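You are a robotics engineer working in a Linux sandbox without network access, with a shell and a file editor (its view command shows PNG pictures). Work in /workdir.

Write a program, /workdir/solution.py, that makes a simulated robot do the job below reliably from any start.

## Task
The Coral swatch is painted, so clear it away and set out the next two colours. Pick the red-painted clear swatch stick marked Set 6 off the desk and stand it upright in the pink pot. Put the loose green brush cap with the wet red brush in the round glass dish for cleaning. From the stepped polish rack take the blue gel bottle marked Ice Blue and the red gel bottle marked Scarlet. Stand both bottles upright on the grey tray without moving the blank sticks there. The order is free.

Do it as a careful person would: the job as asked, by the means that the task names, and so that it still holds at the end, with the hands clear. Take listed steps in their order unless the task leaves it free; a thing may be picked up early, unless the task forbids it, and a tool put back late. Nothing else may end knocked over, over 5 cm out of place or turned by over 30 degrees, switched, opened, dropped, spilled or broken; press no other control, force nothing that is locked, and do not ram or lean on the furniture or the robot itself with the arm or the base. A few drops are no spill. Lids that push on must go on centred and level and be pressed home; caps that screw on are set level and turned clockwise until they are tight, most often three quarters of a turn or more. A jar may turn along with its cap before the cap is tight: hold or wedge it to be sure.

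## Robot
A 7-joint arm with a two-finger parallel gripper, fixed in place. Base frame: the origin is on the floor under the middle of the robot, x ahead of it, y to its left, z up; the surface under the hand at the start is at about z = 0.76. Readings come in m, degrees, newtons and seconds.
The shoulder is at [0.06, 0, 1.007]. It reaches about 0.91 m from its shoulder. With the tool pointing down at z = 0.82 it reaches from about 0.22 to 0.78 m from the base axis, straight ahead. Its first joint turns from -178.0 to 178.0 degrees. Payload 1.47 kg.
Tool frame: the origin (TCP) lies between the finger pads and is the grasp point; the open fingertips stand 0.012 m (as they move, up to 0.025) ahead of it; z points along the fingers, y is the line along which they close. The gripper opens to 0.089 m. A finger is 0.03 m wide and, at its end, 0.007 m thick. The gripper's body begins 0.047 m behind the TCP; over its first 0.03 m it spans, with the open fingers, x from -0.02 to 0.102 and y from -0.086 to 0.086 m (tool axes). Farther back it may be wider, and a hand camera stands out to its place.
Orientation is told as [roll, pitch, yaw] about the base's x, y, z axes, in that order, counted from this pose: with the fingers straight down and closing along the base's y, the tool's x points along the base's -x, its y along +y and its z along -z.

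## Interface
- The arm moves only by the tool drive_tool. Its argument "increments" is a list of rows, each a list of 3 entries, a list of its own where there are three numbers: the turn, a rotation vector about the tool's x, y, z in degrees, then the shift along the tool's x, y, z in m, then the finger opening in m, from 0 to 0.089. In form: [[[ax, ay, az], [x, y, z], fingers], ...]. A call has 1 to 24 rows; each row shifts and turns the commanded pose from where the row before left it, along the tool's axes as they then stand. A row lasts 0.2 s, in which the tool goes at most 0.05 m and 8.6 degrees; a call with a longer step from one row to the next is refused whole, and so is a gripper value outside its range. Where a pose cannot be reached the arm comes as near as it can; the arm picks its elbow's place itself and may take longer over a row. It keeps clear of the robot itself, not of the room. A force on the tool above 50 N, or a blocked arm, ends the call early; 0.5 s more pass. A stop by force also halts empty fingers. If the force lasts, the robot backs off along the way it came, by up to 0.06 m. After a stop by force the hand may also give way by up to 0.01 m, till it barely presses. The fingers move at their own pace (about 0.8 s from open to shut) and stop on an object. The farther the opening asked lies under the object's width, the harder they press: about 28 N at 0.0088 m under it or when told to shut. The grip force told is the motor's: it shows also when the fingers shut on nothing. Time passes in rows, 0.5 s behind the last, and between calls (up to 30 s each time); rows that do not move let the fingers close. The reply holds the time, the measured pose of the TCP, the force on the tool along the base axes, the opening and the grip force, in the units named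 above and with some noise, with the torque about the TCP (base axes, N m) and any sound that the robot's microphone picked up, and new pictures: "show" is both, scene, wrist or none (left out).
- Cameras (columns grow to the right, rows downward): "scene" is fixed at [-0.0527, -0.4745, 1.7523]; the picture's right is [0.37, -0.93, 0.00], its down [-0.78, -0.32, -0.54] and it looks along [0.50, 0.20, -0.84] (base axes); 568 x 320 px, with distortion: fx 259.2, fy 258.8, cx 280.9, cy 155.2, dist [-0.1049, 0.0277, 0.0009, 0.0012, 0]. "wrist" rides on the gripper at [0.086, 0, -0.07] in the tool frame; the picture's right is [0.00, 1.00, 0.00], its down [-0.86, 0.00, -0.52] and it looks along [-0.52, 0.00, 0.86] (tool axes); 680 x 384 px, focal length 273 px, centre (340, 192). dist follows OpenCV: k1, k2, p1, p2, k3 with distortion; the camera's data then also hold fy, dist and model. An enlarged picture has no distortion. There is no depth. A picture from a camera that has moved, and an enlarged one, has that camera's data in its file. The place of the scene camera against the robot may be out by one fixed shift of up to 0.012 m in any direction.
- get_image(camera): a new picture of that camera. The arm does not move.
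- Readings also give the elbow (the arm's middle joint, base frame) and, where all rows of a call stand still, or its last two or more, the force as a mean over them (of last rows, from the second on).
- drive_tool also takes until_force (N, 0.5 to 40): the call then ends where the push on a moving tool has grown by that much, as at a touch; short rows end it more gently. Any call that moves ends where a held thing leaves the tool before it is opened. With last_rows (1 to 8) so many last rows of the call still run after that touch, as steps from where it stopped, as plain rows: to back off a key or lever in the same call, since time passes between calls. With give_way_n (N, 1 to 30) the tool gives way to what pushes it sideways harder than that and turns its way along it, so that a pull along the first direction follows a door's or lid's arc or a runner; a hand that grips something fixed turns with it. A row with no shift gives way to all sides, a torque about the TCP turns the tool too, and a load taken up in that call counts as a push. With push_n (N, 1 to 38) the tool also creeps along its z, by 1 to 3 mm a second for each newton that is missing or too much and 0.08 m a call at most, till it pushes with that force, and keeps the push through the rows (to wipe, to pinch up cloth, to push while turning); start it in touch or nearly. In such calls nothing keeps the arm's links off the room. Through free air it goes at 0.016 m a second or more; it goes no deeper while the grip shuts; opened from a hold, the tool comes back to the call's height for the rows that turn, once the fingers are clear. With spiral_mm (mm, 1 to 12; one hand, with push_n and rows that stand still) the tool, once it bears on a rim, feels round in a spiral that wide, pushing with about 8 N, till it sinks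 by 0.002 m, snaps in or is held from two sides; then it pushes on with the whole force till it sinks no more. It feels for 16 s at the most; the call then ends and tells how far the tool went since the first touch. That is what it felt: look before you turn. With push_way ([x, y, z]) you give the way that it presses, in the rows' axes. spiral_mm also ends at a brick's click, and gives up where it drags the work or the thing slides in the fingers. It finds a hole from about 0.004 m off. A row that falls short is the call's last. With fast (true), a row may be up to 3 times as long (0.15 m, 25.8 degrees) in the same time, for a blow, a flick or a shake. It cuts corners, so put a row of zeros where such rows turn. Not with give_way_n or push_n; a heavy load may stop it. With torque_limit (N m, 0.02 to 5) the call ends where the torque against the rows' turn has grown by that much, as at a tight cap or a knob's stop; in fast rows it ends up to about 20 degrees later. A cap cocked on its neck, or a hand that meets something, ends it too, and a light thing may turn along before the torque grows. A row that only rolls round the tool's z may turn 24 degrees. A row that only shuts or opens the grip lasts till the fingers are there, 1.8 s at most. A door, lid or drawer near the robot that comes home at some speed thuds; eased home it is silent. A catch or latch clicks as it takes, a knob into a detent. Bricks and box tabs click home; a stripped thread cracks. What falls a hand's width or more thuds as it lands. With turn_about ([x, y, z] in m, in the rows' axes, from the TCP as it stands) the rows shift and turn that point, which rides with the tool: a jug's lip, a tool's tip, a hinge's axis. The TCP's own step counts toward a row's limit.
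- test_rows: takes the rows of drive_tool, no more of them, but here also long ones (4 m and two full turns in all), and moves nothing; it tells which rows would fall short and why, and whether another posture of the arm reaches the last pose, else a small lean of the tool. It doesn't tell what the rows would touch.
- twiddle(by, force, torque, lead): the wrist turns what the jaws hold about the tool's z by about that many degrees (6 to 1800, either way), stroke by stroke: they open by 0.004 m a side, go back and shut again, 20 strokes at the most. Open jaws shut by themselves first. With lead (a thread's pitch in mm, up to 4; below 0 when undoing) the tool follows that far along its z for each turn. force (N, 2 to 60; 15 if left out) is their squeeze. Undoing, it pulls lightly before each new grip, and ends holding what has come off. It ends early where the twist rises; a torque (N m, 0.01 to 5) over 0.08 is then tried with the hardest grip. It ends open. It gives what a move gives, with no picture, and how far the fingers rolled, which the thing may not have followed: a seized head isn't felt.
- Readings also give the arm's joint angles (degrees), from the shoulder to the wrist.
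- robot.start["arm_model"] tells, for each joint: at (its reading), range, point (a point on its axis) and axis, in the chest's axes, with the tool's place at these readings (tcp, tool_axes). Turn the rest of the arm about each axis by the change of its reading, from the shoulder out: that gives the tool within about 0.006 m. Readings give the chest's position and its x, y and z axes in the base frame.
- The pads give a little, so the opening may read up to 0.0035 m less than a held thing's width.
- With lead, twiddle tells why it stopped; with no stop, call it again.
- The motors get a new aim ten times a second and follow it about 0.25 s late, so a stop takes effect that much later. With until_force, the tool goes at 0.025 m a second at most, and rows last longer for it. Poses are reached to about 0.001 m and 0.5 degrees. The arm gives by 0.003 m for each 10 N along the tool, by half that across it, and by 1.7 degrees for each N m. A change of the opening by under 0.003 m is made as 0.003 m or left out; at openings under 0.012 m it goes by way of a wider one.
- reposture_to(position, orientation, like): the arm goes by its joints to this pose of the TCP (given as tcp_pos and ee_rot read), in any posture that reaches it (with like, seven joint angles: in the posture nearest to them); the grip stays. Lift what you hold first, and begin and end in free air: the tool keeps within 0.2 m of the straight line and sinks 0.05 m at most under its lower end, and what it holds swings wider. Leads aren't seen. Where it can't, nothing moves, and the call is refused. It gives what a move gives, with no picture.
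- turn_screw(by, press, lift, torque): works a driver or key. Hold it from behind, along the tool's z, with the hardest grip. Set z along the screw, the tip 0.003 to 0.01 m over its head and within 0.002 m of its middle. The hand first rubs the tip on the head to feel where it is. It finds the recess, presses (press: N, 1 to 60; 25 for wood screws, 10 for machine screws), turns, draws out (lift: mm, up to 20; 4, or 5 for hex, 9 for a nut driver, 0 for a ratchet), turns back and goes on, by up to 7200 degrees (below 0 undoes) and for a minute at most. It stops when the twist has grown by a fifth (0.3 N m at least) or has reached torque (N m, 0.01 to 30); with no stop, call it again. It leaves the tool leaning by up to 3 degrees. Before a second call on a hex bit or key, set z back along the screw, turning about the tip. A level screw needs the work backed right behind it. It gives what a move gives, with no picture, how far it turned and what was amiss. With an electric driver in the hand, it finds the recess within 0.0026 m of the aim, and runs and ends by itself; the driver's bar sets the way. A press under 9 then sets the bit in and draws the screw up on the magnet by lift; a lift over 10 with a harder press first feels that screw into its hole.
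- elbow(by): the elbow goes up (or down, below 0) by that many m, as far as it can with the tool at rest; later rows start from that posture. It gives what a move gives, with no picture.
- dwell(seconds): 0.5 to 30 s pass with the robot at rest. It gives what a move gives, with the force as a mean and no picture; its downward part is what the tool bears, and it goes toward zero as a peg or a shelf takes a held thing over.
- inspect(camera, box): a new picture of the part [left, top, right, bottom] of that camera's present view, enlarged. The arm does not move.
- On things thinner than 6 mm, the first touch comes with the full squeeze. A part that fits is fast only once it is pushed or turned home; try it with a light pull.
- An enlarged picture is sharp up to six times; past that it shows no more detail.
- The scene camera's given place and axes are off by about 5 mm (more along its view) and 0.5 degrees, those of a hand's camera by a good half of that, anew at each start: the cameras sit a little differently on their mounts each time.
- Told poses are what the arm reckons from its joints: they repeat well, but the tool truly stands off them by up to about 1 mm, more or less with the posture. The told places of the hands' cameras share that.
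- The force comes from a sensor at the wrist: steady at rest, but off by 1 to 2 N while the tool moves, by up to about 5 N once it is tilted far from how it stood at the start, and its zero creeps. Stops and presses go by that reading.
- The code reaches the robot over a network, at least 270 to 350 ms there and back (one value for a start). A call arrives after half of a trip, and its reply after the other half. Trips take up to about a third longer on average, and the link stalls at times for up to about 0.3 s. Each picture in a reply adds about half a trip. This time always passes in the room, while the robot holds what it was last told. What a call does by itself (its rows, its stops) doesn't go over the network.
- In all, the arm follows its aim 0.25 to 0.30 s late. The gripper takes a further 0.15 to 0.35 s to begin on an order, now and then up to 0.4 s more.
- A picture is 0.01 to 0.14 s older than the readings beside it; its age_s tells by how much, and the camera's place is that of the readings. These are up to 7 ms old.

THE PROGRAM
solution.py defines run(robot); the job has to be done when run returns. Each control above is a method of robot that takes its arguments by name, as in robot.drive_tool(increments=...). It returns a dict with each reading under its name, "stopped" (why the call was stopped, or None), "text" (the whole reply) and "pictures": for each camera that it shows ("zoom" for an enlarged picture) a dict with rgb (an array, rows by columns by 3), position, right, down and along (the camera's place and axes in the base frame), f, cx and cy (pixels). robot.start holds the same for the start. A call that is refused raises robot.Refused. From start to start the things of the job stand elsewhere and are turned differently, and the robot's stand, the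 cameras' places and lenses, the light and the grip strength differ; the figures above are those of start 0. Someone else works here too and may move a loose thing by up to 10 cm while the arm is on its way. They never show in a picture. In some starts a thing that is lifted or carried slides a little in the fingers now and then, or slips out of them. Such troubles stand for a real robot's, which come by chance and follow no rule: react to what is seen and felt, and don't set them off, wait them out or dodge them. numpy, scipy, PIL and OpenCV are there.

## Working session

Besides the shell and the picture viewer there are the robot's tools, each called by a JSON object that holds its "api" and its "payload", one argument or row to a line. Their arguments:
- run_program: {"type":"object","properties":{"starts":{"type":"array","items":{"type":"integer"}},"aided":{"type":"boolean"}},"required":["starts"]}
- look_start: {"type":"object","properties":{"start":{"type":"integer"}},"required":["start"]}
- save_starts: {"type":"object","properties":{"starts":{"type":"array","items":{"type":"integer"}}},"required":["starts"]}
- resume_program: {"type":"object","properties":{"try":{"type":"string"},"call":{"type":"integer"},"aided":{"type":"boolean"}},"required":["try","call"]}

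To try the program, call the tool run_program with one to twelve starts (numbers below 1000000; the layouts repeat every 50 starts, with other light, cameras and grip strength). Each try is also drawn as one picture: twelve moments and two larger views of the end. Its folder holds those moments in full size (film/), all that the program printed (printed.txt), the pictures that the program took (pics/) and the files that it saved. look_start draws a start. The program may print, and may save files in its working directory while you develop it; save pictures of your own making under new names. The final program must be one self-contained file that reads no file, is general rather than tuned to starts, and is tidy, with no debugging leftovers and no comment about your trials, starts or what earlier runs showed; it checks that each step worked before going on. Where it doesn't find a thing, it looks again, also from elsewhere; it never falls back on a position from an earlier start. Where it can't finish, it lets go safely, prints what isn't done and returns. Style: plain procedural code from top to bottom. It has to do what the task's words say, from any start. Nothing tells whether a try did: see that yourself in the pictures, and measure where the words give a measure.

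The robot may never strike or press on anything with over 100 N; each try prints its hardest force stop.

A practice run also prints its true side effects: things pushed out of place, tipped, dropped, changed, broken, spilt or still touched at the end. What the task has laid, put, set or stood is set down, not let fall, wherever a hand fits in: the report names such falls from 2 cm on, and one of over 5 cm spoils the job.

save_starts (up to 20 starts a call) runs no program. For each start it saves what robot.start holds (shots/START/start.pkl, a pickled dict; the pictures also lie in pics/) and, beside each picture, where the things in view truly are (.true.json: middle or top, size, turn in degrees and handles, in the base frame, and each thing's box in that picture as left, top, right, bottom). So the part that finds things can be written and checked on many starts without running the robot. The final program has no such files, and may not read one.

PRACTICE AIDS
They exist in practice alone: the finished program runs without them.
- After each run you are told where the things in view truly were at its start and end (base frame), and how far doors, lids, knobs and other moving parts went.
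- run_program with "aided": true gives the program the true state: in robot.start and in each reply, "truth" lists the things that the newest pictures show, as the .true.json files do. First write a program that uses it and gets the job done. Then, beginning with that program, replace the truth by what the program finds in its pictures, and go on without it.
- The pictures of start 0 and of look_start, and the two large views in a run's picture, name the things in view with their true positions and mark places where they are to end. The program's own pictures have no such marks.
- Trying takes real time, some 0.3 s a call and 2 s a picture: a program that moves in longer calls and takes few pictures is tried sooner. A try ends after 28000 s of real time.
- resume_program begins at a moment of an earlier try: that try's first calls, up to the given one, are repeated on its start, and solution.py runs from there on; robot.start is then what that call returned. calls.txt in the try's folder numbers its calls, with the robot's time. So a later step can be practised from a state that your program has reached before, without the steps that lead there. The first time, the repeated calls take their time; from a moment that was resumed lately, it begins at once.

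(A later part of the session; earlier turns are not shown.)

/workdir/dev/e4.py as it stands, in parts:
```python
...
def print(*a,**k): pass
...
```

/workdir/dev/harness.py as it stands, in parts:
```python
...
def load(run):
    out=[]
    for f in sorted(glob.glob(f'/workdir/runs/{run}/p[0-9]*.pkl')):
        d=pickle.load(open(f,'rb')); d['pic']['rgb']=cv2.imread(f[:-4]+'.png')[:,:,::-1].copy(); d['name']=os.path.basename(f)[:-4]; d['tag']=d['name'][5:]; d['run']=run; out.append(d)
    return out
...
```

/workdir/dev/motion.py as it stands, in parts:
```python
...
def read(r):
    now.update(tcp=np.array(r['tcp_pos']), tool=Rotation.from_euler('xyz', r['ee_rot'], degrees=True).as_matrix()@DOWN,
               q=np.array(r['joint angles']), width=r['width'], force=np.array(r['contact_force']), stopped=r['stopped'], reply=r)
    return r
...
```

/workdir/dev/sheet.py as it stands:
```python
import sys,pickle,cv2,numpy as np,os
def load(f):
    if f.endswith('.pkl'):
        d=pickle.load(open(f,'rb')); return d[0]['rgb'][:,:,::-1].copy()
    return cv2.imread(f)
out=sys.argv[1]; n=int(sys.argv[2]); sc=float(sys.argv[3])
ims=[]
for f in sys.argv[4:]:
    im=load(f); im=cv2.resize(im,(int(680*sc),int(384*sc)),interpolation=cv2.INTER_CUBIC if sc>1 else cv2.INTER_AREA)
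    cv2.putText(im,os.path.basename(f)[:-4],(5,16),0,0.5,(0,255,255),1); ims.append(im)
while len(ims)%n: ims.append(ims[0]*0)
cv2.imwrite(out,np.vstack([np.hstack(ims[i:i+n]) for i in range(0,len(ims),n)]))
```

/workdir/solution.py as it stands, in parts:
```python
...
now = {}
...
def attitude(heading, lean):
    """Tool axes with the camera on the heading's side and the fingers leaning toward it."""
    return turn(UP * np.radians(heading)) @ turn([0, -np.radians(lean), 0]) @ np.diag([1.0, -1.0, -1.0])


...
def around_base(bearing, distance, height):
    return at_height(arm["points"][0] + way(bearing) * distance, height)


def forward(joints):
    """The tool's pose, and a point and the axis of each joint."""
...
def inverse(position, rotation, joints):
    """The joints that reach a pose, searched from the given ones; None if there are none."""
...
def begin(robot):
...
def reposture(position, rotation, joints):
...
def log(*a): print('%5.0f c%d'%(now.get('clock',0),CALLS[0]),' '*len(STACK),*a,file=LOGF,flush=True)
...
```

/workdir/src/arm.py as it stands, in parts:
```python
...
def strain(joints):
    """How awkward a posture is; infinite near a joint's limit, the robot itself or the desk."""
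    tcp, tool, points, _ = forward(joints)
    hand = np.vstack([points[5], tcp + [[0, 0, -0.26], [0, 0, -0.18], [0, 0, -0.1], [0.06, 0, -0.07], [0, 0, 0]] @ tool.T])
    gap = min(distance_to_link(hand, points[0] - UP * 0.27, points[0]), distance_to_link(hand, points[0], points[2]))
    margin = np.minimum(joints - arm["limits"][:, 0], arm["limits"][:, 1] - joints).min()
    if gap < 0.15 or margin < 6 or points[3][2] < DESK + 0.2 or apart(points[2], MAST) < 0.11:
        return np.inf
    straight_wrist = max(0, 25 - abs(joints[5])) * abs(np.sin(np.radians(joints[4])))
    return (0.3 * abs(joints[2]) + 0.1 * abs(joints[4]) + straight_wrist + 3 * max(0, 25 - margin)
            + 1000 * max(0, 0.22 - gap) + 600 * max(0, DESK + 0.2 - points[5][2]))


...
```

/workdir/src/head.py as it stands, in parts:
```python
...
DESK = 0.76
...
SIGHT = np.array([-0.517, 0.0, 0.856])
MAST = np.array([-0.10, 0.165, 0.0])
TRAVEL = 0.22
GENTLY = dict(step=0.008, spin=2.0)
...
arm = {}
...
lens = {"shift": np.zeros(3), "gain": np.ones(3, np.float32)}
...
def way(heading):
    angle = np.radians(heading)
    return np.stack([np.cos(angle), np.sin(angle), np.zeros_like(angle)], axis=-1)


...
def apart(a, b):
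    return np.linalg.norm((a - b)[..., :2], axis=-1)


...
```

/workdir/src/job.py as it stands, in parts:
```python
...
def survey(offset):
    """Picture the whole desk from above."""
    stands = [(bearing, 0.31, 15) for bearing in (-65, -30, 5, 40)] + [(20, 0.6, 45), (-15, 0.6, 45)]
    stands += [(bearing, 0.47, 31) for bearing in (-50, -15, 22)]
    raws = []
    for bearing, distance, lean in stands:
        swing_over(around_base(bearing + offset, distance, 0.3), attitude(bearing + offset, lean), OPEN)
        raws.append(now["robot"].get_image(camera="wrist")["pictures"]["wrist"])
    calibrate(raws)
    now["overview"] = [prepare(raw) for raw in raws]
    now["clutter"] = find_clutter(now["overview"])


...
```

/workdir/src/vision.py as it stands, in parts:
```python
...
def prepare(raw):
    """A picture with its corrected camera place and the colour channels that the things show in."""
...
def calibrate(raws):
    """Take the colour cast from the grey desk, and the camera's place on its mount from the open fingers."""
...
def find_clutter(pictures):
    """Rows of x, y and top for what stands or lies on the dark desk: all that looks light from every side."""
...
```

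```bash
cd /workdir && cat dev/spy.py dev/build.sh dev/base.py dev/k1.py
```

```text
# ======== dev logging ========
import pickle, time as _time, traceback
np.set_printoptions(precision=4, suppress=True, linewidth=200)
LOGF=open('log.txt','w'); PICS=[]; STACK=[]; CALLS=[0]
def log(*a): print('%5.0f c%d'%(now.get('clock',0),CALLS[0]),' '*len(STACK),*a,file=LOGF,flush=True)
def brief(v):
    if isinstance(v,dict): return 'pic' if 'light' in v else '{'+' '.join('%s=%s'%(k,brief(x)) for k,x in v.items())+'}'
    if isinstance(v,np.ndarray): return 'R%s'%np.round(heading_and_lean(v)) if v.shape==(3,3) else str(v.round(4)) if v.size<9 else 'arr'
    if isinstance(v,(list,tuple)): return '('+','.join(brief(x) for x in v[-3:])+')'
    if isinstance(v,(float,np.floating)): return '%.4g'%v
    return 'fn' if callable(v) else str(v)
class Spy:
    def __init__(s,r): s.r=r; s.start=r.start; s.Refused=r.Refused
    def __getattr__(s,n):
        def call(**kw):
            CALLS[0]+=1
            try: r=getattr(s.r,n)(**kw)
            except s.Refused as e: log('REFUSED',n,e); raise
            if 'clock' in r: now['clock']=r['clock']
            if 'tcp_pos' in r: log('.',n[:5],len(kw.get('increments',[])),np.array(r['tcp_pos']),'q',np.round(r['joint angles']),'F',r['contact_force'],'w',r['width'],r['finger_force'],(r['stopped'] or '')[:60],r.get('sound') or '')
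            for k,pic in (r.get('pictures') or {}).items():
                name='p%03d_%s%s'%(len(PICS),'_'.join(STACK[-3:]).replace('recognise','rec'),'_z' if k=='zoom' else ''); PICS.append(name)
                cv2.imwrite(name+'.png',pic['rgb'][:,:,::-1]); now['truth']=r.get('truth')
                pickle.dump(dict(pic={k:v for k,v in pic.items() if k!='rgb'},truth=r.get('truth'),tcp=now['tcp'],tool=now['tool'],width=now['width'],lens=dict(lens)),open(name+'.pkl','wb')); log('PIC',name)
            return r
        return call
TRUE=dict(stick='swatch stick',pot='brush pot',dish='glass dish',cap='brush cap',tray='swatch tray',blue='gel polish bottle',red='gel polish bottle')
def near_truth(name,p):
    l=[t for t in now.get('truth') or [] if t['name']==TRUE.get(name.split()[0])]
    if l:
        t=min(l,key=lambda t:np.linalg.norm(np.array(t['centre'])-p)); return 'TRUE %s yaw %s tilt %s'%(t['centre'],t.get('yaw'),t.get('tilt'))
    return ''
def traced(n,push):
    f=globals()[n]
    def g(*a,**k):
        if push: log('>',n,*[brief(x) for x in a]); STACK.append(a[0].replace(' ','') if n=='attempt' else n)
        t=_time.process_time()
        try: r=f(*a,**k)
        except Setback as e:
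            if push: STACK.pop(); log('!',n,e)
            raise
        if push: STACK.pop()
        extra=near_truth(a[0],r['place']) if n=='recognise' and r else near_truth('stick',r['foot']) if n=='find_stick_in_pot' else ''
        if r is not None or n=='recognise': log('<',n,*([] if push else [brief(x) for x in a]),'=',brief(r),extra,'cpu %.1f'%(_time.process_time()-t))
        return r
    globals()[n]=g
for n in 'attempt survey locate recognise confirm recover pinch slide_stick stand_in_pot stick_in_pot set_down release carry choose_spot cap_is_done bottle_is_done restand_stick stand_up_bottle slid_in_hand'.split():
    if n in globals(): traced(n,True)
for n in 'find_flat fit_disc find_stick_in_pot'.split(): traced(n,False)
_run=run
def run(robot):
    try: _run(Spy(robot))
    except Exception: traceback.print_exc(file=LOGF); LOGF.flush(); raise
    finally: log('END',lens); print('t',now.get('clock'),'pics',len(PICS),'cpu',round(_time.process_time()))
#!/bin/sh
cd /workdir
cat src/head.py src/arm.py src/vision.py src/job.py > solution.py
[ "$1" = final ] || cat dev/spy.py >> solution.py
python -m pyflakes solution.py 2>/dev/null; python -c "import ast;ast.parse(open('solution.py').read())"; wc -l solution.py
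exec(open('/workdir/dev/harness.py').read())
for f in ('head','vision'): exec(open(f'/workdir/src/{f}.py').read())
TS=pickle.load(open('/workdir/dev/true_shift.pkl','rb'))
def setup(run):
    D=load(run); S=[d for d in D if d['tag'] in('near','far')]
    lens['shift']=np.zeros(3); lens['gain']=np.ones(3,np.float32); now['width']=0.0888
    if S: calibrate([d['pic'] for d in S])
    else:
        r=np.array([0,1.,0]); lens['shift']=np.array([r,np.cross(SIGHT,r),SIGHT])@TS[run][:3]
    return D
NAMES=dict(stick='swatch stick',pot='brush pot',dish='glass dish',cap='brush cap',tray='swatch tray')
def true_pose(d,name):
    t=truth(d,NAMES[name],np.array([0.3,-0.25,0.76]) if name=='stick' else np.array([0.56,-0.34,0.77]))
    if t is None or (name=='stick' and t['c'][0]>0.65): return None
    p,h=at_height(t['c'],0),t.get('yaw') or 0
    if name=='stick': h+=180; p=p+way(h)*(0.05-MARK_TO_FOOT)
    if name=='tray': h-=90
    if name=='cap': h+=90; p=p-way(h)*0.0135
    return dict(place=at_height(p,LOOKS[name]['height']),heading=h,t=t)

def true_disc(d,name):
    l=[t for t in d['truth'] if t['name']=='gel polish bottle']
    ref=np.array([0.84,0.179,0.785] if name=='blue' else [0.908,0.138,0.817])
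    if 'done' in d['tag'] or 'tray' in d['tag']: ref=np.array([0.53,-0.595+(-0.027 if name=='blue' else 0.027),0.783])
    t=truth(d,'gel polish bottle',ref)
    return None if t is None or np.linalg.norm(t['c']-ref)>0.02 else t['c']+UP*0.044
exec(open('/workdir/dev/base.py').read()); exec(open('/workdir/src/arm.py').read())
class Rb: start=pickle.load(open('/workdir/shots/1/start.pkl','rb'))
begin(Rb)
if len(sys.argv)>1:
  for r in(.28,.31,.34,.38):
    for l in (0,8,15):
        for h in (.22,.3):
            c,q=easiest_posture(around_base(-65,r,h),attitude(-65,l)); print(r,l,h,round(c,1),q if q is None else (q.round(),forward(q)[2][2].round(3)))
```

```bash
cd /workdir && ls runs | tail -30; ls runs/018_start50 runs/018_start50/film; cat runs/018_start50/log.txt | cut -c1-260 | head -30; python dev/k1.py x
```

```text
008_start16
008_start3
008_start8
009_start10
009_start2
010_start51
010_start53
010_start54
010_start55
010_start56
010_start57
011_start53
011_start54
011_start56
011_start60
012_start60
013_start51
013_start60
014_start51
014_start60
015_start60
016_start60
017_start10
017_start60
018_start50
018_start52
018_start58
018_start59
018_start62
018_start65
runs/018_start50:
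calls.txt
film
film.png
log.txt
pics
printed.txt
solution.py

runs/018_start50/film:
00_0s.png
01_0s.png
02_0s.png
03_5s.png
04_5s.png
05_5s.png
06_5s.png
07_5s.png
08_5s.png
09_6s.png
10_6s.png
11_6s.png
    0 c0  > survey 0
    0 c1   REFUSED reposture_to it found no way there; nothing moved
    4 c2   . repos 0 [ 0.3827 -0.2694  1.0605] q [-38. -12.  -1. 114.  -0.  78.   0.] F [-0.5, -0.1, 0.0] w 0.0888 0.1  
    5 c3   . drive 1 [ 0.3826 -0.2691  1.0605] q [-38. -12.  -1. 114.  -0.  78.   0.] F [-0.3, 0.1, 0.0] w 0.0888 0.1  
    5 c4   REFUSED reposture_to it found no way there; nothing moved
    5 c4  ! survey the arm found no way
Traceback (most recent call last):
  File "solution.py", line 1027, in run
    try: _run(Spy(robot))
         ~~~~^^^^^^^^^^^^
  File "solution.py", line 1031, in _run
    begin(robot); now['surveys']=0; survey(0)
                                    ~~~~~~^^^
  File "solution.py", line 1013, in g
    try: r=f(*a,**k)
           ~^^^^^^^^
  File "solution.py", line 586, in survey
    swing_over(around_base(bearing + offset, distance, 0.3), attitude(bearing + offset, lean), OPEN)
    ~~~~~~~~~~^^^^^^^^^^^^^^^^^^^^^^^^^^^^^^^^^^^^^^^^^^^^^^^^^^^^^^^^^^^^^^^^^^^^^^^^^^^^^^^^^^^^^^
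  File "solution.py", line 275, in swing_over
    raise Setback("the arm found no way")
<run_path>.Setback: the arm found no way
    5 c4  END {'shift': array([0., 0., 0.]), 'gain': array([1., 1., 1.], dtype=float32)}
0.28 0 0.22 3.5 (array([-77., -40.,  10., 149.,   6.,  71.,  -6.]), array([0.017, 0.183, 1.232]))
0.28 0 0.3 2.6 (array([-75., -40.,   7., 135.,   5.,  84.,  -5.]), array([0.013, 0.181, 1.232]))
0.28 8 0.22 3.9 (array([-77., -48.,  10., 155.,   9.,  65.,  -8.]), array([0.012, 0.212, 1.203]))
0.28 8 0.3 3.7 (array([-80., -48.,  10., 142.,   8.,  78.,  -9.]), array([0.021, 0.213, 1.204]))
0.28 15 0.22 17.1 (array([ -4., -77., -40., 156., -50.,  85.,  45.]), array([-0.225,  0.022,  1.072]))
0.28 15 0.3 4.7 (array([-83., -55.,  12., 147.,  13.,  73., -13.]), array([0.032, 0.238, 1.176]))
0.31 0 0.22 4.8 (array([-81., -33.,  13., 144.,   8.,  69.,  -7.]), array([0.034, 0.159, 1.251]))
0.31 0 0.3 2.2 (array([-73., -33.,   6., 132.,   3.,  82.,  -4.]), array([0.013, 0.154, 1.252]))
0.31 8 0.22 3.4 (array([-75., -40.,   9., 151.,   7.,  61.,  -6.]), array([0.013, 0.183, 1.231]))
0.31 8 0.3 3.4 (array([-78., -41.,   9., 138.,   7.,  75.,  -7.]), array([0.019, 0.188, 1.228]))
0.31 15 0.22 5.9 (array([-75., -47.,   9., 157.,   9.,  55.,  -7.]), array([0.005, 0.206, 1.208]))
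0.31 15 0.3 4.6 (array([-82., -48.,  11., 144.,  11.,  69., -11.]), array([0.029, 0.215, 1.204]))
0.34 0 0.22 0.0 (array([-65., -26.,  -0., 140.,  -0.,  66.,  -0.]), array([0.006, 0.116, 1.27 ]))
0.34 0 0.3 0.0 (array([-65., -27.,  -0., 127.,  -0.,  80.,  -0.]), array([0.004, 0.121, 1.268]))
0.34 8 0.22 2.7 (array([-73., -33.,   7., 147.,   5.,  58.,  -4.]), array([0.015, 0.153, 1.253]))
0.34 8 0.3 2.9 (array([-76., -34.,   8., 134.,   5.,  72.,  -5.]), array([0.019, 0.161, 1.249]))
0.34 15 0.22 4.5 (array([-78., -39.,  11., 153.,  10.,  51.,  -8.]), array([0.021, 0.181, 1.234]))
0.34 15 0.3 4.2 (array([-80., -41.,  11., 140.,   9.,  65.,  -8.]), array([0.026, 0.189, 1.228]))
0.38 0 0.22 0.0 (array([-65., -18.,  -0., 133.,  -0.,  65.,  -0.]), array([0.022, 0.081, 1.286]))
0.38 0 0.3 0.0 (array([-65., -19.,  -0., 121.,  -0.,  78.,  -0.]), array([0.019, 0.088, 1.284]))
0.38 8 0.22 0.0 (array([-65., -24.,  -0., 140.,  -0.,  56.,  -0.]), array([0.01 , 0.108, 1.275]))
0.38 8 0.3 0.0 (array([-65., -26.,  -0., 129.,  -0.,  69.,  -0.]), array([0.006, 0.116, 1.27 ]))
0.38 15 0.22 3.5 (array([-75., -30.,   9., 147.,   7.,  48.,  -5.]), array([0.023, 0.14 , 1.262]))
0.38 15 0.3 3.5 (array([-77., -32.,  10., 135.,   7.,  62.,  -6.]), array([0.025, 0.152, 1.255]))
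```

View /workdir/runs/018_start50/film.png

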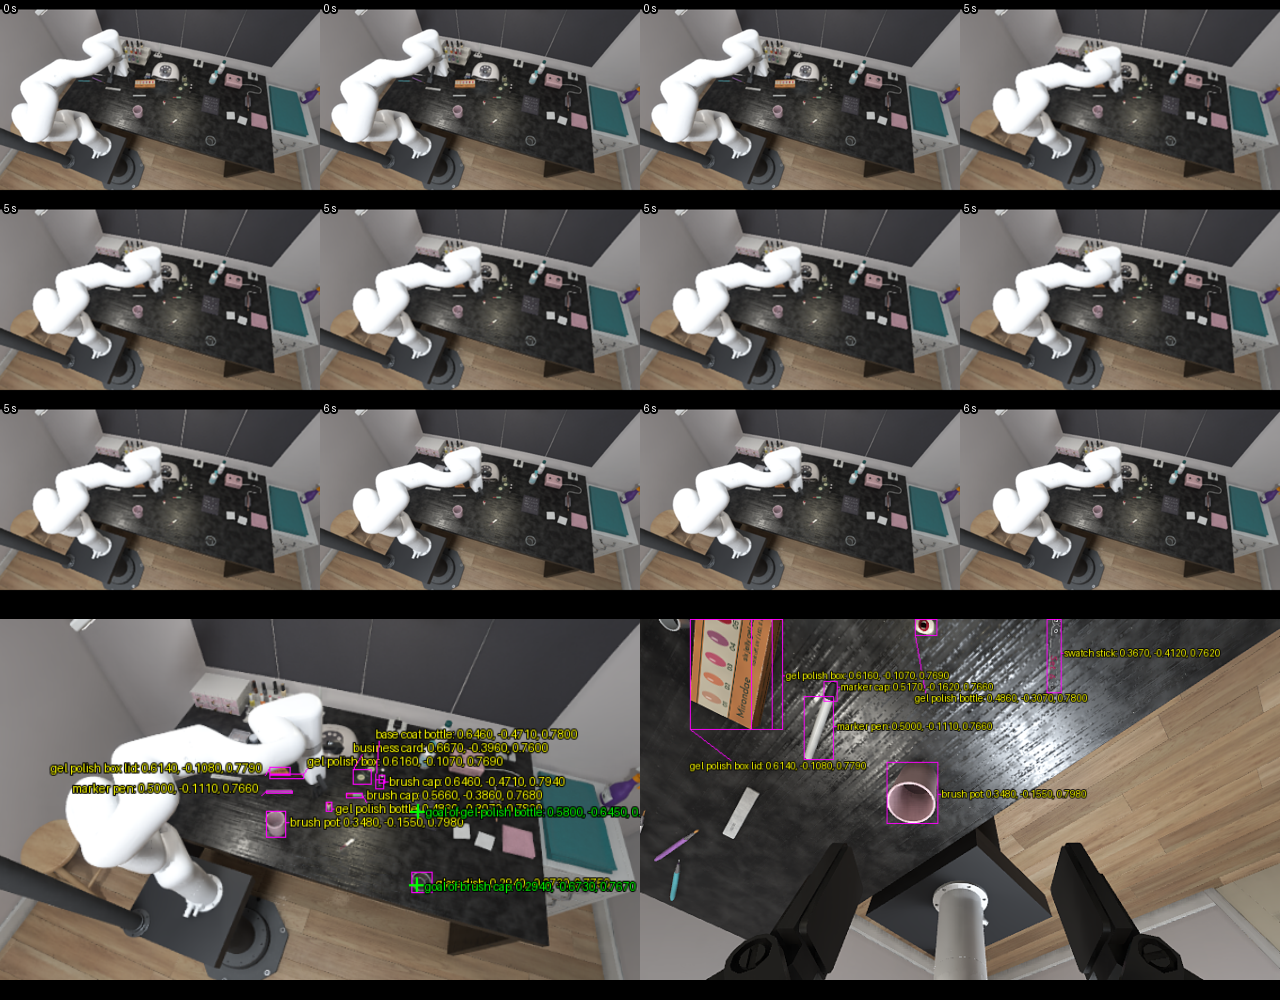

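```bash
cd /workdir && grep -h -B1 -A3 REFUSED runs/01[0-7]*/log.txt | cut -c1-220 | head -40; python - <<'E'
import pickle
s=pickle.load(open('shots/1/start.pkl','rb'))
print(s.keys()); print(s['arm_model']); print(s['text'][:600])
E
```

```text
dict_keys(['stopped', 'text', 'clock', 'tcp_pos', 'ee_rot', 'contact_force', 'torque', 'width', 'finger_force', 'joint angles', 'elbow', 'chest position', 'chest axes', 'pictures', 'arm_model'])
{'at': [-67.86, -17.67, -0.2, 111.72, -0.01, 86.05, 111.92], 'range': [[-175.0, 175.0], [-116.0, 118.0], [-175.0, 175.0], [-3.0, 181.0], [-175.0, 175.0], [-95.0, 178.0], [-175.0, 175.0]], 'point': [[0.06, 0.0, 0.0], [0.06, 0.0, 0.0], [0.0265, 0.0824, 0.2792], [0.0452, 0.036, 0.2951], [0.1748, -0.286, 0.3482], [0.1748, -0.286, 0.3482], [0.2033, -0.3563, 0.2511]], 'axis': [[0.0, 0.0, 1.0], [0.9263, 0.3769, 0.0], [-0.1144, 0.2811, 0.9528], [0.9275, 0.3737, 0.0011], [0.3729, -0.9252, -0.0706], [0.9275, 0.3737, 0.0009], [0.0002, 0.0019, -1.0]], 'slides': [False, False, False, False, False, False, False], 'tcp': [0.2033, -0.3561, 0.1013], 'tool_axes': [[-1.0, -0.0004, -0.0002], [-0.0004, 1.0, 0.0019], [0.0002, 0.0019, -1.0]]}
clock: 0.0
tcp_pos: [0.2033, -0.3562, 1.1084]
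ee_rot: [0.1, 0.0, 0.0]
contact_force: [0.0, 0.0, 0.0]
torque: [0.0, 0.0, 0.0]
width: 0.0887
finger_force: 0.1
joint angles: [-67.9, -17.7, -0.2, 111.7, 0.0, 86.0, 111.9]
elbow: [0.045, 0.036, 1.302]
chest position: [0.0001, -0.0, 1.0069]
chest axes: [[1.0, -0.0002, 0.0], [0.0002, 1.0, 0.0], [0.0, 0.0, 1.0]]
```

```bash
cd /workdir && cat > dev/x1.py <<'E'
def _run(robot):
    begin(robot)
    for bearing in (-90,-70,-50,-30,-10):
        for sw in (0,-15,15):
            for r in (.40,.36,.33,.30,.27,.24,.21):
                p,R=around_base(bearing,r,.3),attitude(bearing,0)
                q=inverse(p,R,[bearing+sw,-20,-sw,120,0,70,0])
                if q is None: continue
                ok=reposture(p,R,q)
                pts=forward(q)[2]; got=forward(now['joints'])[2]
                log('RES',bearing,sw,r,ok,'q',q.round(),'e2',pts[2].round(3),'e3',pts[3].round(3),'got',got[2].round(3) if ok else '', 'dq',np.abs(q-now['joints']).max().round() if ok else '')
                if not ok: break
E
dev/build.sh; cat dev/x1.py >> solution.py
```

```text
1029 solution.py
```

{"api": "run_program", "payload": {
  "starts": [51],
  "aided": true
}}

```text
start 51: the program ran to its end; ended at 196 s after 163 calls; force stops 0; side effects: none; picture: runs/019_start51/film.png
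truly, at the start (base frame, m): swatch stick middle [0.25, -0.305, 0.762], turned -113.0 degrees; brush pot middle [0.312, 0.091, 0.798], turned -99.0 degrees; gel polish bottle middle [0.84, 0.179, 0.785], turned -121.0 degrees; swatch tray top [0.58, -0.595, 0.763], turned -90.0 degrees; gel polish bottle middle [0.908, 0.138, 0.817], turned -106.0 degrees; brush cap middle [0.566, -0.336, 0.768], turned 16.0 degrees; glass dish middle [0.338, -0.572, 0.775], turned -35.0 degrees; gel polish bottle middle [0.511, -0.25, 0.78], turned -3.0 degrees
truly, at the end (base frame, m): swatch stick middle [0.25, -0.305, 0.762], turned -113.0 degrees; brush pot middle [0.312, 0.091, 0.798], turned -99.0 degrees; gel polish bottle middle [0.84, 0.179, 0.785], turned -121.0 degrees; swatch tray top [0.58, -0.595, 0.763], turned -90.0 degrees; gel polish bottle middle [0.908, 0.138, 0.817], turned -106.0 degrees; brush cap middle [0.566, -0.336, 0.768], turned 16.0 degrees; glass dish middle [0.338, -0.572, 0.775], turned -35.0 degrees; emery board middle [0.5, 0.18, 0.762], turned -82.0 degrees
truly, parts that move: gel polish box lid turns from 0 (shut) to 150 (open) degrees: -0 at the start, -0 to -0 on the way, -0 at the end; ten second key slides from 0 (shut) to 2 (open) mm: -0 at the start, -0 to -0 on the way, -0 at the end; low heat key slides from 0 (shut) to 2 (open) mm: -0 at the start, -0 to -0 on the way, -0 at the end; thirty second key slides from 0 (shut) to 2 (open) mm: -0 at the start, -0 to -0 on the way, -0 at the end; sixty second key slides from 0 (shut) to 2 (open) mm: -0 at the start, -0 to -0 on the way, -0 at the end
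t 195.7 pics 0 cpu 1
```

```bash
cd /workdir && grep RES runs/019_start51/log.txt | cut -c12- | awk '{ $1=""; print }' | sed 's/  */ /g' | awk '{k=$1" "$2; if ($4=="False") {print prev; print} prev=$0}' | cut -c1-200; echo; grep RES runs/019_start51/log.txt | grep -E " 0.21 True" | sed 's/  */ /g'| cut -c1-200
```

```text
 -90 0 0.27 True q [-90. -41. 0. 137. 0. 85. 0.] e2 [0.06 0.194 1.227] e3 [0.06 0.155 1.261] got [0.064 0.193 1.227] dq 1.0
 -90 0 0.24 False q [-90. -48. 0. 140. 0. 88. 0.] e2 [0.06 0.217 1.204] e3 [0.06 0.181 1.243] got dq
 -90 15 0.33 True q [-76. -30. -11. 129. -5. 81. 6.] e2 [0.024 0.141 1.261] e3 [0.026 0.095 1.287] got [0.021 0.141 1.261] dq 1.0
 -90 15 0.3 False q [-76. -36. -10. 133. -6. 83. 6.] e2 [0.019 0.167 1.244] e3 [0.02 0.124 1.275] got dq
 -70 0 0.3 True q [-70. -35. 0. 133. 0. 82. 0.] e2 [0.002 0.159 1.246] e3 [0.017 0.118 1.277] got [-0.007 0.155 1.246] dq 3.0
 -70 0 0.27 False q [-70. -41. 0. 137. 0. 85. 0.] e2 [-0.006 0.182 1.227] e3 [0.007 0.145 1.261] got dq
 -70 -15 0.3 True q [-84. -36. 10. 133. 6. 83. -6.] e2 [0.042 0.171 1.244] e3 [0.055 0.13 1.275] got [0.035 0.169 1.245] dq 3.0
 -70 -15 0.27 False q [-84. -42. 9. 137. 6. 85. -7.] e2 [0.039 0.195 1.224] e3 [0.051 0.158 1.259] got dq
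 -70 15 0.3 True q [-56. -36. -10. 133. -6. 83. 6.] e2 [-0.036 0.143 1.244] e3 [-0.02 0.103 1.275] got [-0.039 0.141 1.244] dq 1.0
 -70 15 0.27 False q [-56. -42. -9. 137. -6. 85. 7.] e2 [-0.049 0.163 1.224] e3 [-0.035 0.127 1.259] got dq
 -50 0 0.27 True q [-50. -41. 0. 137. 0. 85. 0.] e2 [-0.065 0.149 1.227] e3 [-0.039 0.119 1.261] got [-0.063 0.15 1.227] dq 1.0
 -50 0 0.24 False q [-50. -48. 0. 140. 0. 88. 0.] e2 [-0.079 0.166 1.204] e3 [-0.057 0.139 1.243] got dq
 -50 -15 0.3 True q [-64. -36. 10. 133. 6. 83. -6.] e2 [-0.015 0.154 1.244] e3 [0.011 0.121 1.275] got [-0.017 0.153 1.244] dq 1.0
 -50 -15 0.27 False q [-64. -42. 9. 137. 6. 85. -7.] e2 [-0.027 0.176 1.224] e3 [-0.002 0.146 1.259] got dq
 -50 15 0.27 True q [-36. -42. -9. 137. -6. 85. 7.] e2 [-0.098 0.116 1.224] e3 [-0.072 0.087 1.259] got [-0.097 0.117 1.225] dq 0.0
 -50 15 0.24 False q [-37. -48. -8. 140. -6. 88. 8.] e2 [-0.115 0.132 1.202] e3 [-0.092 0.105 1.241] got dq
 -30 0 0.27 True q [-30. -41. 0. 137. 0. 85. 0.] e2 [-0.108 0.097 1.227] e3 [-0.074 0.077 1.261] got [-0.108 0.095 1.227] dq 0.0
 -30 0 0.24 False q [-30. -48. 0. 140. 0. 88. 0.] e2 [-0.128 0.108 1.204] e3 [-0.097 0.091 1.243] got dq
 -30 -15 0.3 True q [-44. -36. 10. 133. 6. 83. -6.] e2 [-0.064 0.119 1.244] e3 [-0.027 0.097 1.275] got [-0.065 0.117 1.245] dq 1.0
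 -30 -15 0.27 False q [-44. -42. 9. 137. 6. 85. -7.] e2 [-0.082 0.136 1.224] e3 [-0.048 0.116 1.259] got dq
 -10 -15 0.27 True q [-24. -42. 9. 137. 6. 85. -7.] e2 [-0.12 0.079 1.224] e3 [-0.081 0.072 1.259] got [-0.119 0.079 1.225] dq 0.0
 -10 -15 0.24 False q [-23. -48. 8. 140. 6. 88. -8.] e2 [-0.141 0.086 1.202] e3 [-0.107 0.079 1.241] got dq

 31 c25 RES -90 -15 0.21 True q [-102. -55. 7. 143. 6. 92. -8.] e2 [0.112 0.234 1.176] e3 [0.112 0.203 1.219] got [0.096 0.235 1.178] dq 4.0
 144 c124 RES -30 15 0.21 True q [-18. -55. -7. 143. -6. 92. 8.] e2 [-0.168 0.072 1.176] e3 [-0.141 0.057 1.219] got [-0.167 0.075 1.177] dq 1.0
 163 c138 RES -10 0 0.21 True q [-10. -54. 0. 143. 0. 91. 0.] e2 [-0.174 0.041 1.179] e3 [-0.143 0.036 1.221] got [-0.173 0.039 1.18 ] dq 0.0
 196 c163 RES -10 15 0.21 True q [ 2. -55. -7. 143. -6. 92. 8.] e2 [-0.179 -0.01 1.176] e3 [-0.149 -0.015 1.219] got [-0.178 -0.008 1.178] dq 1.0
```

```bash
cd /workdir && python - <<'E'
import re
h=open('src/head.py').read()
h=h.replace("MAST = np.array([-0.10, 0.165, 0.0])\n","MAST_BEARING, ELBOW_ROOM = 118, 0.157\n")
open('src/head.py','w').write(h)
a=open('src/arm.py').read()
a=a.replace("""    if gap < 0.15 or margin < 6 or points[3][2] < DESK + 0.2 or apart(points[2], MAST) < 0.11:
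""","""    toward_mast = (points[2] - points[0]) @ way(MAST_BEARING)
    if gap < 0.15 or margin < 6 or points[3][2] < DESK + 0.2 or toward_mast > ELBOW_ROOM:
""")
open('src/arm.py','w').write(a)
j=open('src/job.py').read()
j=j.replace("""    stands = [(bearing, 0.31, 15) for bearing in (-65, -30, 5, 40)] + [(20, 0.6, 45), (-15, 0.6, 45)]
    stands += [(bearing, 0.47, 31) for bearing in (-50, -15, 22)]
""","""    stands = [(bearing, 0.37, 10) for bearing in (-65, -30, 5, 40)] + [(20, 0.6, 45), (-15, 0.6, 45)]
    stands += [(bearing, 0.5, 31) for bearing in (20, -15, -50)]
""")
open('src/job.py','w').write(j)
E
cat > dev/x2.py <<'E'
def _run(robot):
    begin(robot); now['surveys']=0; survey(0)
E
dev/build.sh; cat dev/x2.py >> solution.py
```

```text
1030 solution.py
```

{"api": "run_program", "payload": {
  "starts": [59],
  "aided": true
}}

```text
start 59: the program ran to its end; ended at 38 s after 27 calls; force stops 0; side effects: none; picture: runs/020_start59/film.png
truly, at the start (base frame, m): swatch stick middle [0.378, -0.399, 0.762], turned -125.0 degrees; brush pot middle [0.367, 0.161, 0.798], turned -133.0 degrees; gel polish bottle middle [0.84, 0.179, 0.785], turned -121.0 degrees; swatch tray top [0.58, -0.595, 0.763], turned -90.0 degrees; brush cap middle [0.566, -0.336, 0.768], turned 16.0 degrees; glass dish middle [0.33, -0.619, 0.775], turned -147.0 degrees
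truly, at the end (base frame, m): swatch stick middle [0.378, -0.399, 0.762], turned -125.0 degrees; brush pot middle [0.367, 0.161, 0.798], turned -133.0 degrees; gel polish bottle middle [0.84, 0.179, 0.785], turned -121.0 degrees; swatch tray top [0.58, -0.595, 0.763], turned -90.0 degrees; brush cap middle [0.566, -0.336, 0.768], turned 16.0 degrees; glass dish middle [0.33, -0.619, 0.775], turned -147.0 degrees; gel polish bottle middle [0.522, -0.321, 0.78], turned -114.0 degrees; brush cap middle [0.646, -0.421, 0.794], turned -89.0 degrees; brush cap middle [0.673, -0.42, 0.794], turned 3.0 degrees; base coat bottle middle [0.646, -0.421, 0.78], turned -89.0 degrees; swatch stick middle [0.555, -0.597, 0.765], turned 86.0 degrees; top coat bottle middle [0.673, -0.42, 0.78], turned 3.0 degrees; swatch stick middle [0.582, -0.595, 0.765], turned 91.0 degrees; business card middle [0.667, -0.346, 0.76], turned -120.0 degrees; swatch tray middle [0.58, -0.595, 0.764], turned -90.0 degrees; marker cap middle [0.517, -0.112, 0.766], turned 17.0 degrees
truly, parts that move: gel polish box lid turns from 0 (shut) to 150 (open) degrees: -0 at the start, -0 to -0 on the way, -0 at the end; nail tip case lid turns from 0 (shut) to 115 (open) degrees: -0 at the start, -0 to -0 on the way, -0 at the end; ten second key slides from 0 (shut) to 2 (open) mm: -0 at the start, -0 to -0 on the way, -0 at the end; thirty second key slides from 0 (shut) to 2 (open) mm: -0 at the start, -0 to -0 on the way, -0 at the end; sixty second key slides from 0 (shut) to 2 (open) mm: -0 at the start, -0 to -0 on the way, -0 at the end; low heat key slides from 0 (shut) to 2 (open) mm: -0 at the start, -0 to -0 on the way, -0 at the end
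t 37.1 pics 9 cpu 1
```

```bash
cd /workdir && cat dev/harness.py && cat > dev/off.py <<'E'
import sys,glob,pickle,os,time
for f in ('head','arm','vision','job'): exec(open(f'/workdir/src/{f}.py').read())
np.set_printoptions(precision=4,suppress=True,linewidth=200)
def loadrun(run,pat='p*'):
    out=[]
    for f in sorted(glob.glob(f'/workdir/runs/{run}/{pat}.pkl')):
        d=pickle.load(open(f,'rb')); d['pic']['rgb']=cv2.imread(f[:-4]+'.png')[:,:,::-1].copy(); d['name']=os.path.basename(f)[:-4]; out.append(d)
    return out
class Rb: start=pickle.load(open('/workdir/shots/1/start.pkl','rb'))
begin(Rb)
def overview(run):
    S=loadrun(run,'p00[0-9]_survey*')[:9]
    lens['shift']=np.zeros(3); now['width']=S[0]['width']; calibrate([d['pic'] for d in S])
    now['overview']=[prepare(d['pic']) for d in S]
    T={}
    for d in S:
        for t in d['truth'] or []: T[(t['name'],tuple(np.round(t['centre'],2)))]=t
    return S,list(T.values())
E
cat > dev/cl.py <<'E'
exec(open('/workdir/dev/off.py').read())
ims=[]
for run in sys.argv[1:]:
    S,T=overview(run); t0=time.time(); C=find_clutter(now['overview']); print(run,len(C),round(time.time()-t0,1))
    k=500; im=np.zeros((400,620,3),np.uint8)
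    px=lambda p:(int((0.4-p[1])*k),int((0.95-p[0])*k))
    for c in C:
        h=c[2]-DESK; cv2.rectangle(im,px(c),tuple(np.array(px(c))+1),(120,120,120) if h<0.02 else (0,200,255) if h<0.06 else (0,0,255),-1)
    for t in T:
        if t['name'] in('gel polish bottle','brush pot','glass dish','brush cap','swatch stick'): cv2.circle(im,px(t['centre']),9,(0,255,0),1)
    cv2.putText(im,run,(5,390),0,0.5,(255,255,255)); ims.append(im)
while len(ims)%2 and len(ims)>1: ims.append(ims[0]*0)
cv2.imwrite('/workdir/pics/cl.png',ims[0] if len(ims)==1 else np.vstack([np.hstack(ims[i:i+2]) for i in range(0,len(ims),2)]))
E
python dev/cl.py 020_start59; python dev/sheet.py pics/s.png 3 0.7 runs/020_start59/p00*.png
```

```text
import pickle,glob,os,json,sys,time
import numpy as np, cv2
np.set_printoptions(precision=4,suppress=True,linewidth=200)
def load(run):
    out=[]
    for f in sorted(glob.glob(f'/workdir/runs/{run}/p[0-9]*.pkl')):
        d=pickle.load(open(f,'rb')); d['pic']['rgb']=cv2.imread(f[:-4]+'.png')[:,:,::-1].copy(); d['name']=os.path.basename(f)[:-4]; d['tag']=d['name'][5:]; d['run']=run; out.append(d)
    return out
def shots():
    from scipy.spatial.transform import Rotation
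    out=[]
    for f in sorted(glob.glob('/workdir/shots/*/start.pkl'),key=lambda f:int(f.split('/')[-2])):
        s=pickle.load(open(f,'rb')); t=json.load(open(f[:-9]+'pics/000_wrist.true.json'))['things']
        out.append(dict(pic=s['pictures']['wrist'],truth=t,tool=Rotation.from_euler('xyz',s['ee_rot'],degrees=True).as_matrix()@np.diag([-1.,1,-1]),tcp=np.array(s['tcp_pos']),width=s['width'],name='shot'+f.split('/')[-2],tag='start',run='shot'))
    return out
def truth(d,name,near=None):
    l=[t for t in d['truth'] or [] if t['name']==name]
    if not l: return None
    t=dict(l[0] if near is None else min(l,key=lambda t:np.linalg.norm(np.array(t.get('centre',t.get('top')))-near))); t['c']=np.array(t.get('centre',t.get('top'))); return t
RUNS=['010_start51','011_start53','011_start54','011_start56','011_start60','010_start55','010_start57','009_start2','009_start10']Traceback (most recent call last):
  File "/workdir/dev/cl.py", line 4, in <module>
    S,T=overview(run); t0=time.time(); C=find_clutter(now['overview']); print(run,len(C),round(time.time()-t0,1))
        ~~~~~~~~^^^^^
  File "<string>", line 17, in overview
KeyError: 'centre'
```

View /workdir/pics/cl.png

```text
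The path /workdir/pics/cl.png does not exist. Please provide a valid path.
```

View /workdir/pics/s.png

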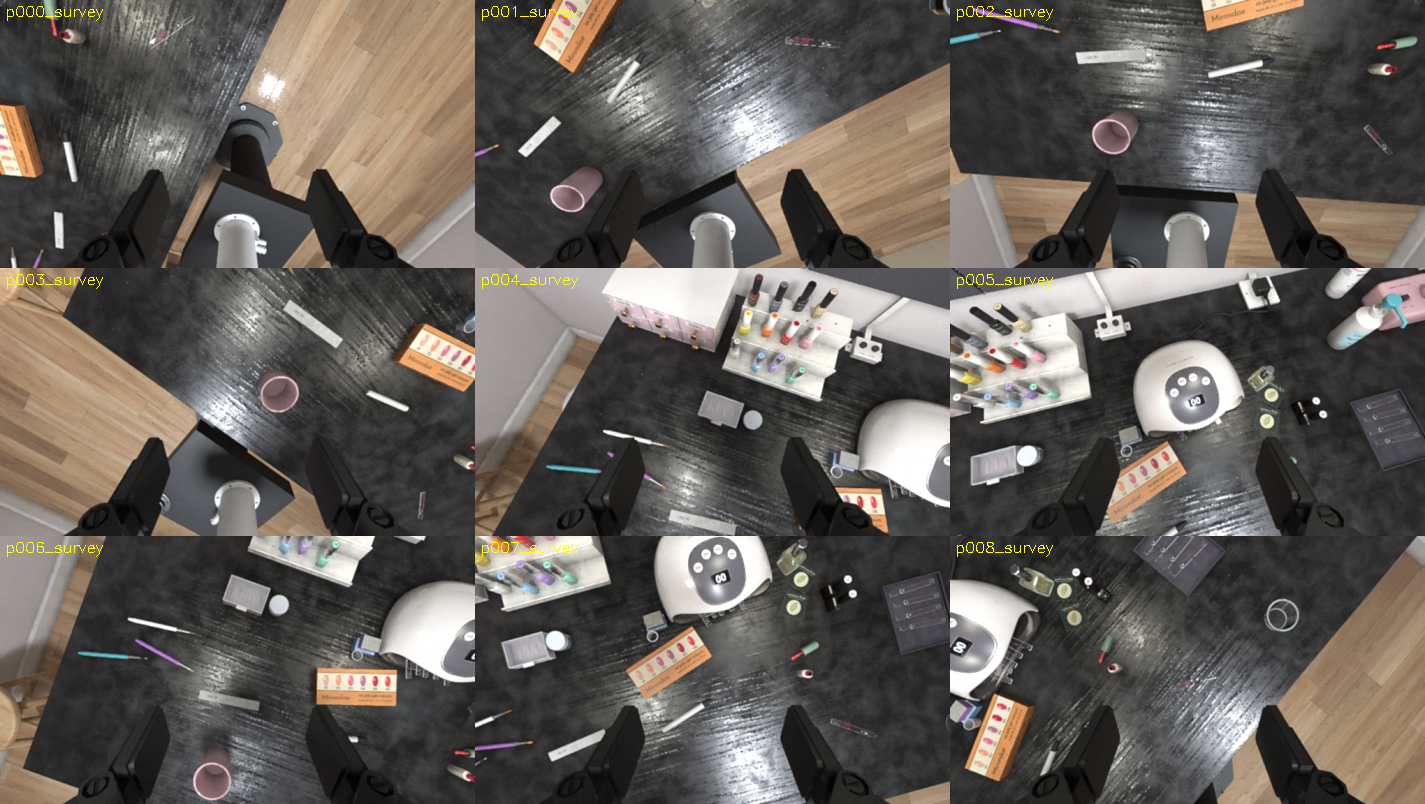

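```bash
cd /workdir && sed -i "s/for t in d\['truth'\] or \[\]: T\[/for t in d['truth'] or []: t.setdefault('centre',t.get('top')); T[/" dev/off.py && python dev/cl.py 020_start59
```

```text
020_start59 11195 0.2
```

View /workdir/pics/cl.png

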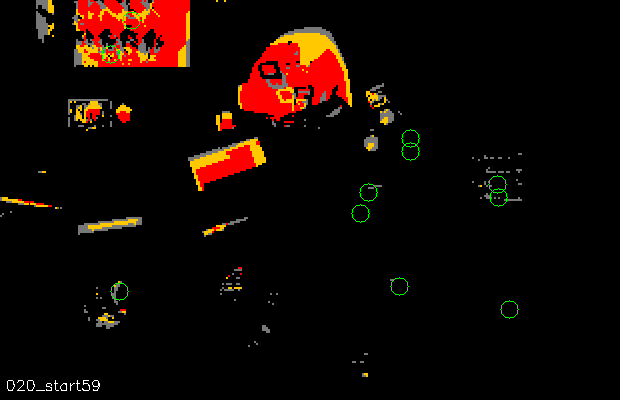

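```bash
cd /workdir && cat > dev/cl2.py <<'E'
exec(open('/workdir/dev/off.py').read())
def solid_mask(p,raw):
    rgb=raw['rgb'].astype(np.float32)*lens['gain']
    rgb=cv2.GaussianBlur(rgb,(0,0),0.8)
    peak=rgb.max(axis=2); chroma=np.ptp(rgb,axis=2)/(peak+25)
    desk=cv2.medianBlur(np.clip(peak,0,255).astype(np.uint8),51).astype(np.float32)
    thick=cv2.morphologyEx(peak,cv2.MORPH_OPEN,np.ones((4,4),np.uint8))
    m=(chroma>0.14)|(thick>1.35*desk+12)|(thick>200)
    m=cv2.morphologyEx(m.astype(np.uint8),cv2.MORPH_OPEN,np.ones((2,2),np.uint8))
    return cv2.dilate(cv2.morphologyEx(m,cv2.MORPH_CLOSE,np.ones((7,7),np.uint8)),np.ones((3,3),np.uint8))
S,T=overview(sys.argv[1])
ims=[]
for d,p in zip(S,now['overview']):
    m=solid_mask(p,d['pic']); im=d['pic']['rgb'][:,:,::-1].copy(); im[m>0]=im[m>0]//2+np.array([0,127,0],np.uint8); ims.append(cv2.resize(im,None,fx=.7,fy=.7,interpolation=cv2.INTER_AREA))
cv2.imwrite('/workdir/pics/s.png',np.vstack([np.hstack(ims[i:i+3]) for i in (0,3,6)]))
E
python dev/cl2.py 020_start59
```

```text
(no output)
```

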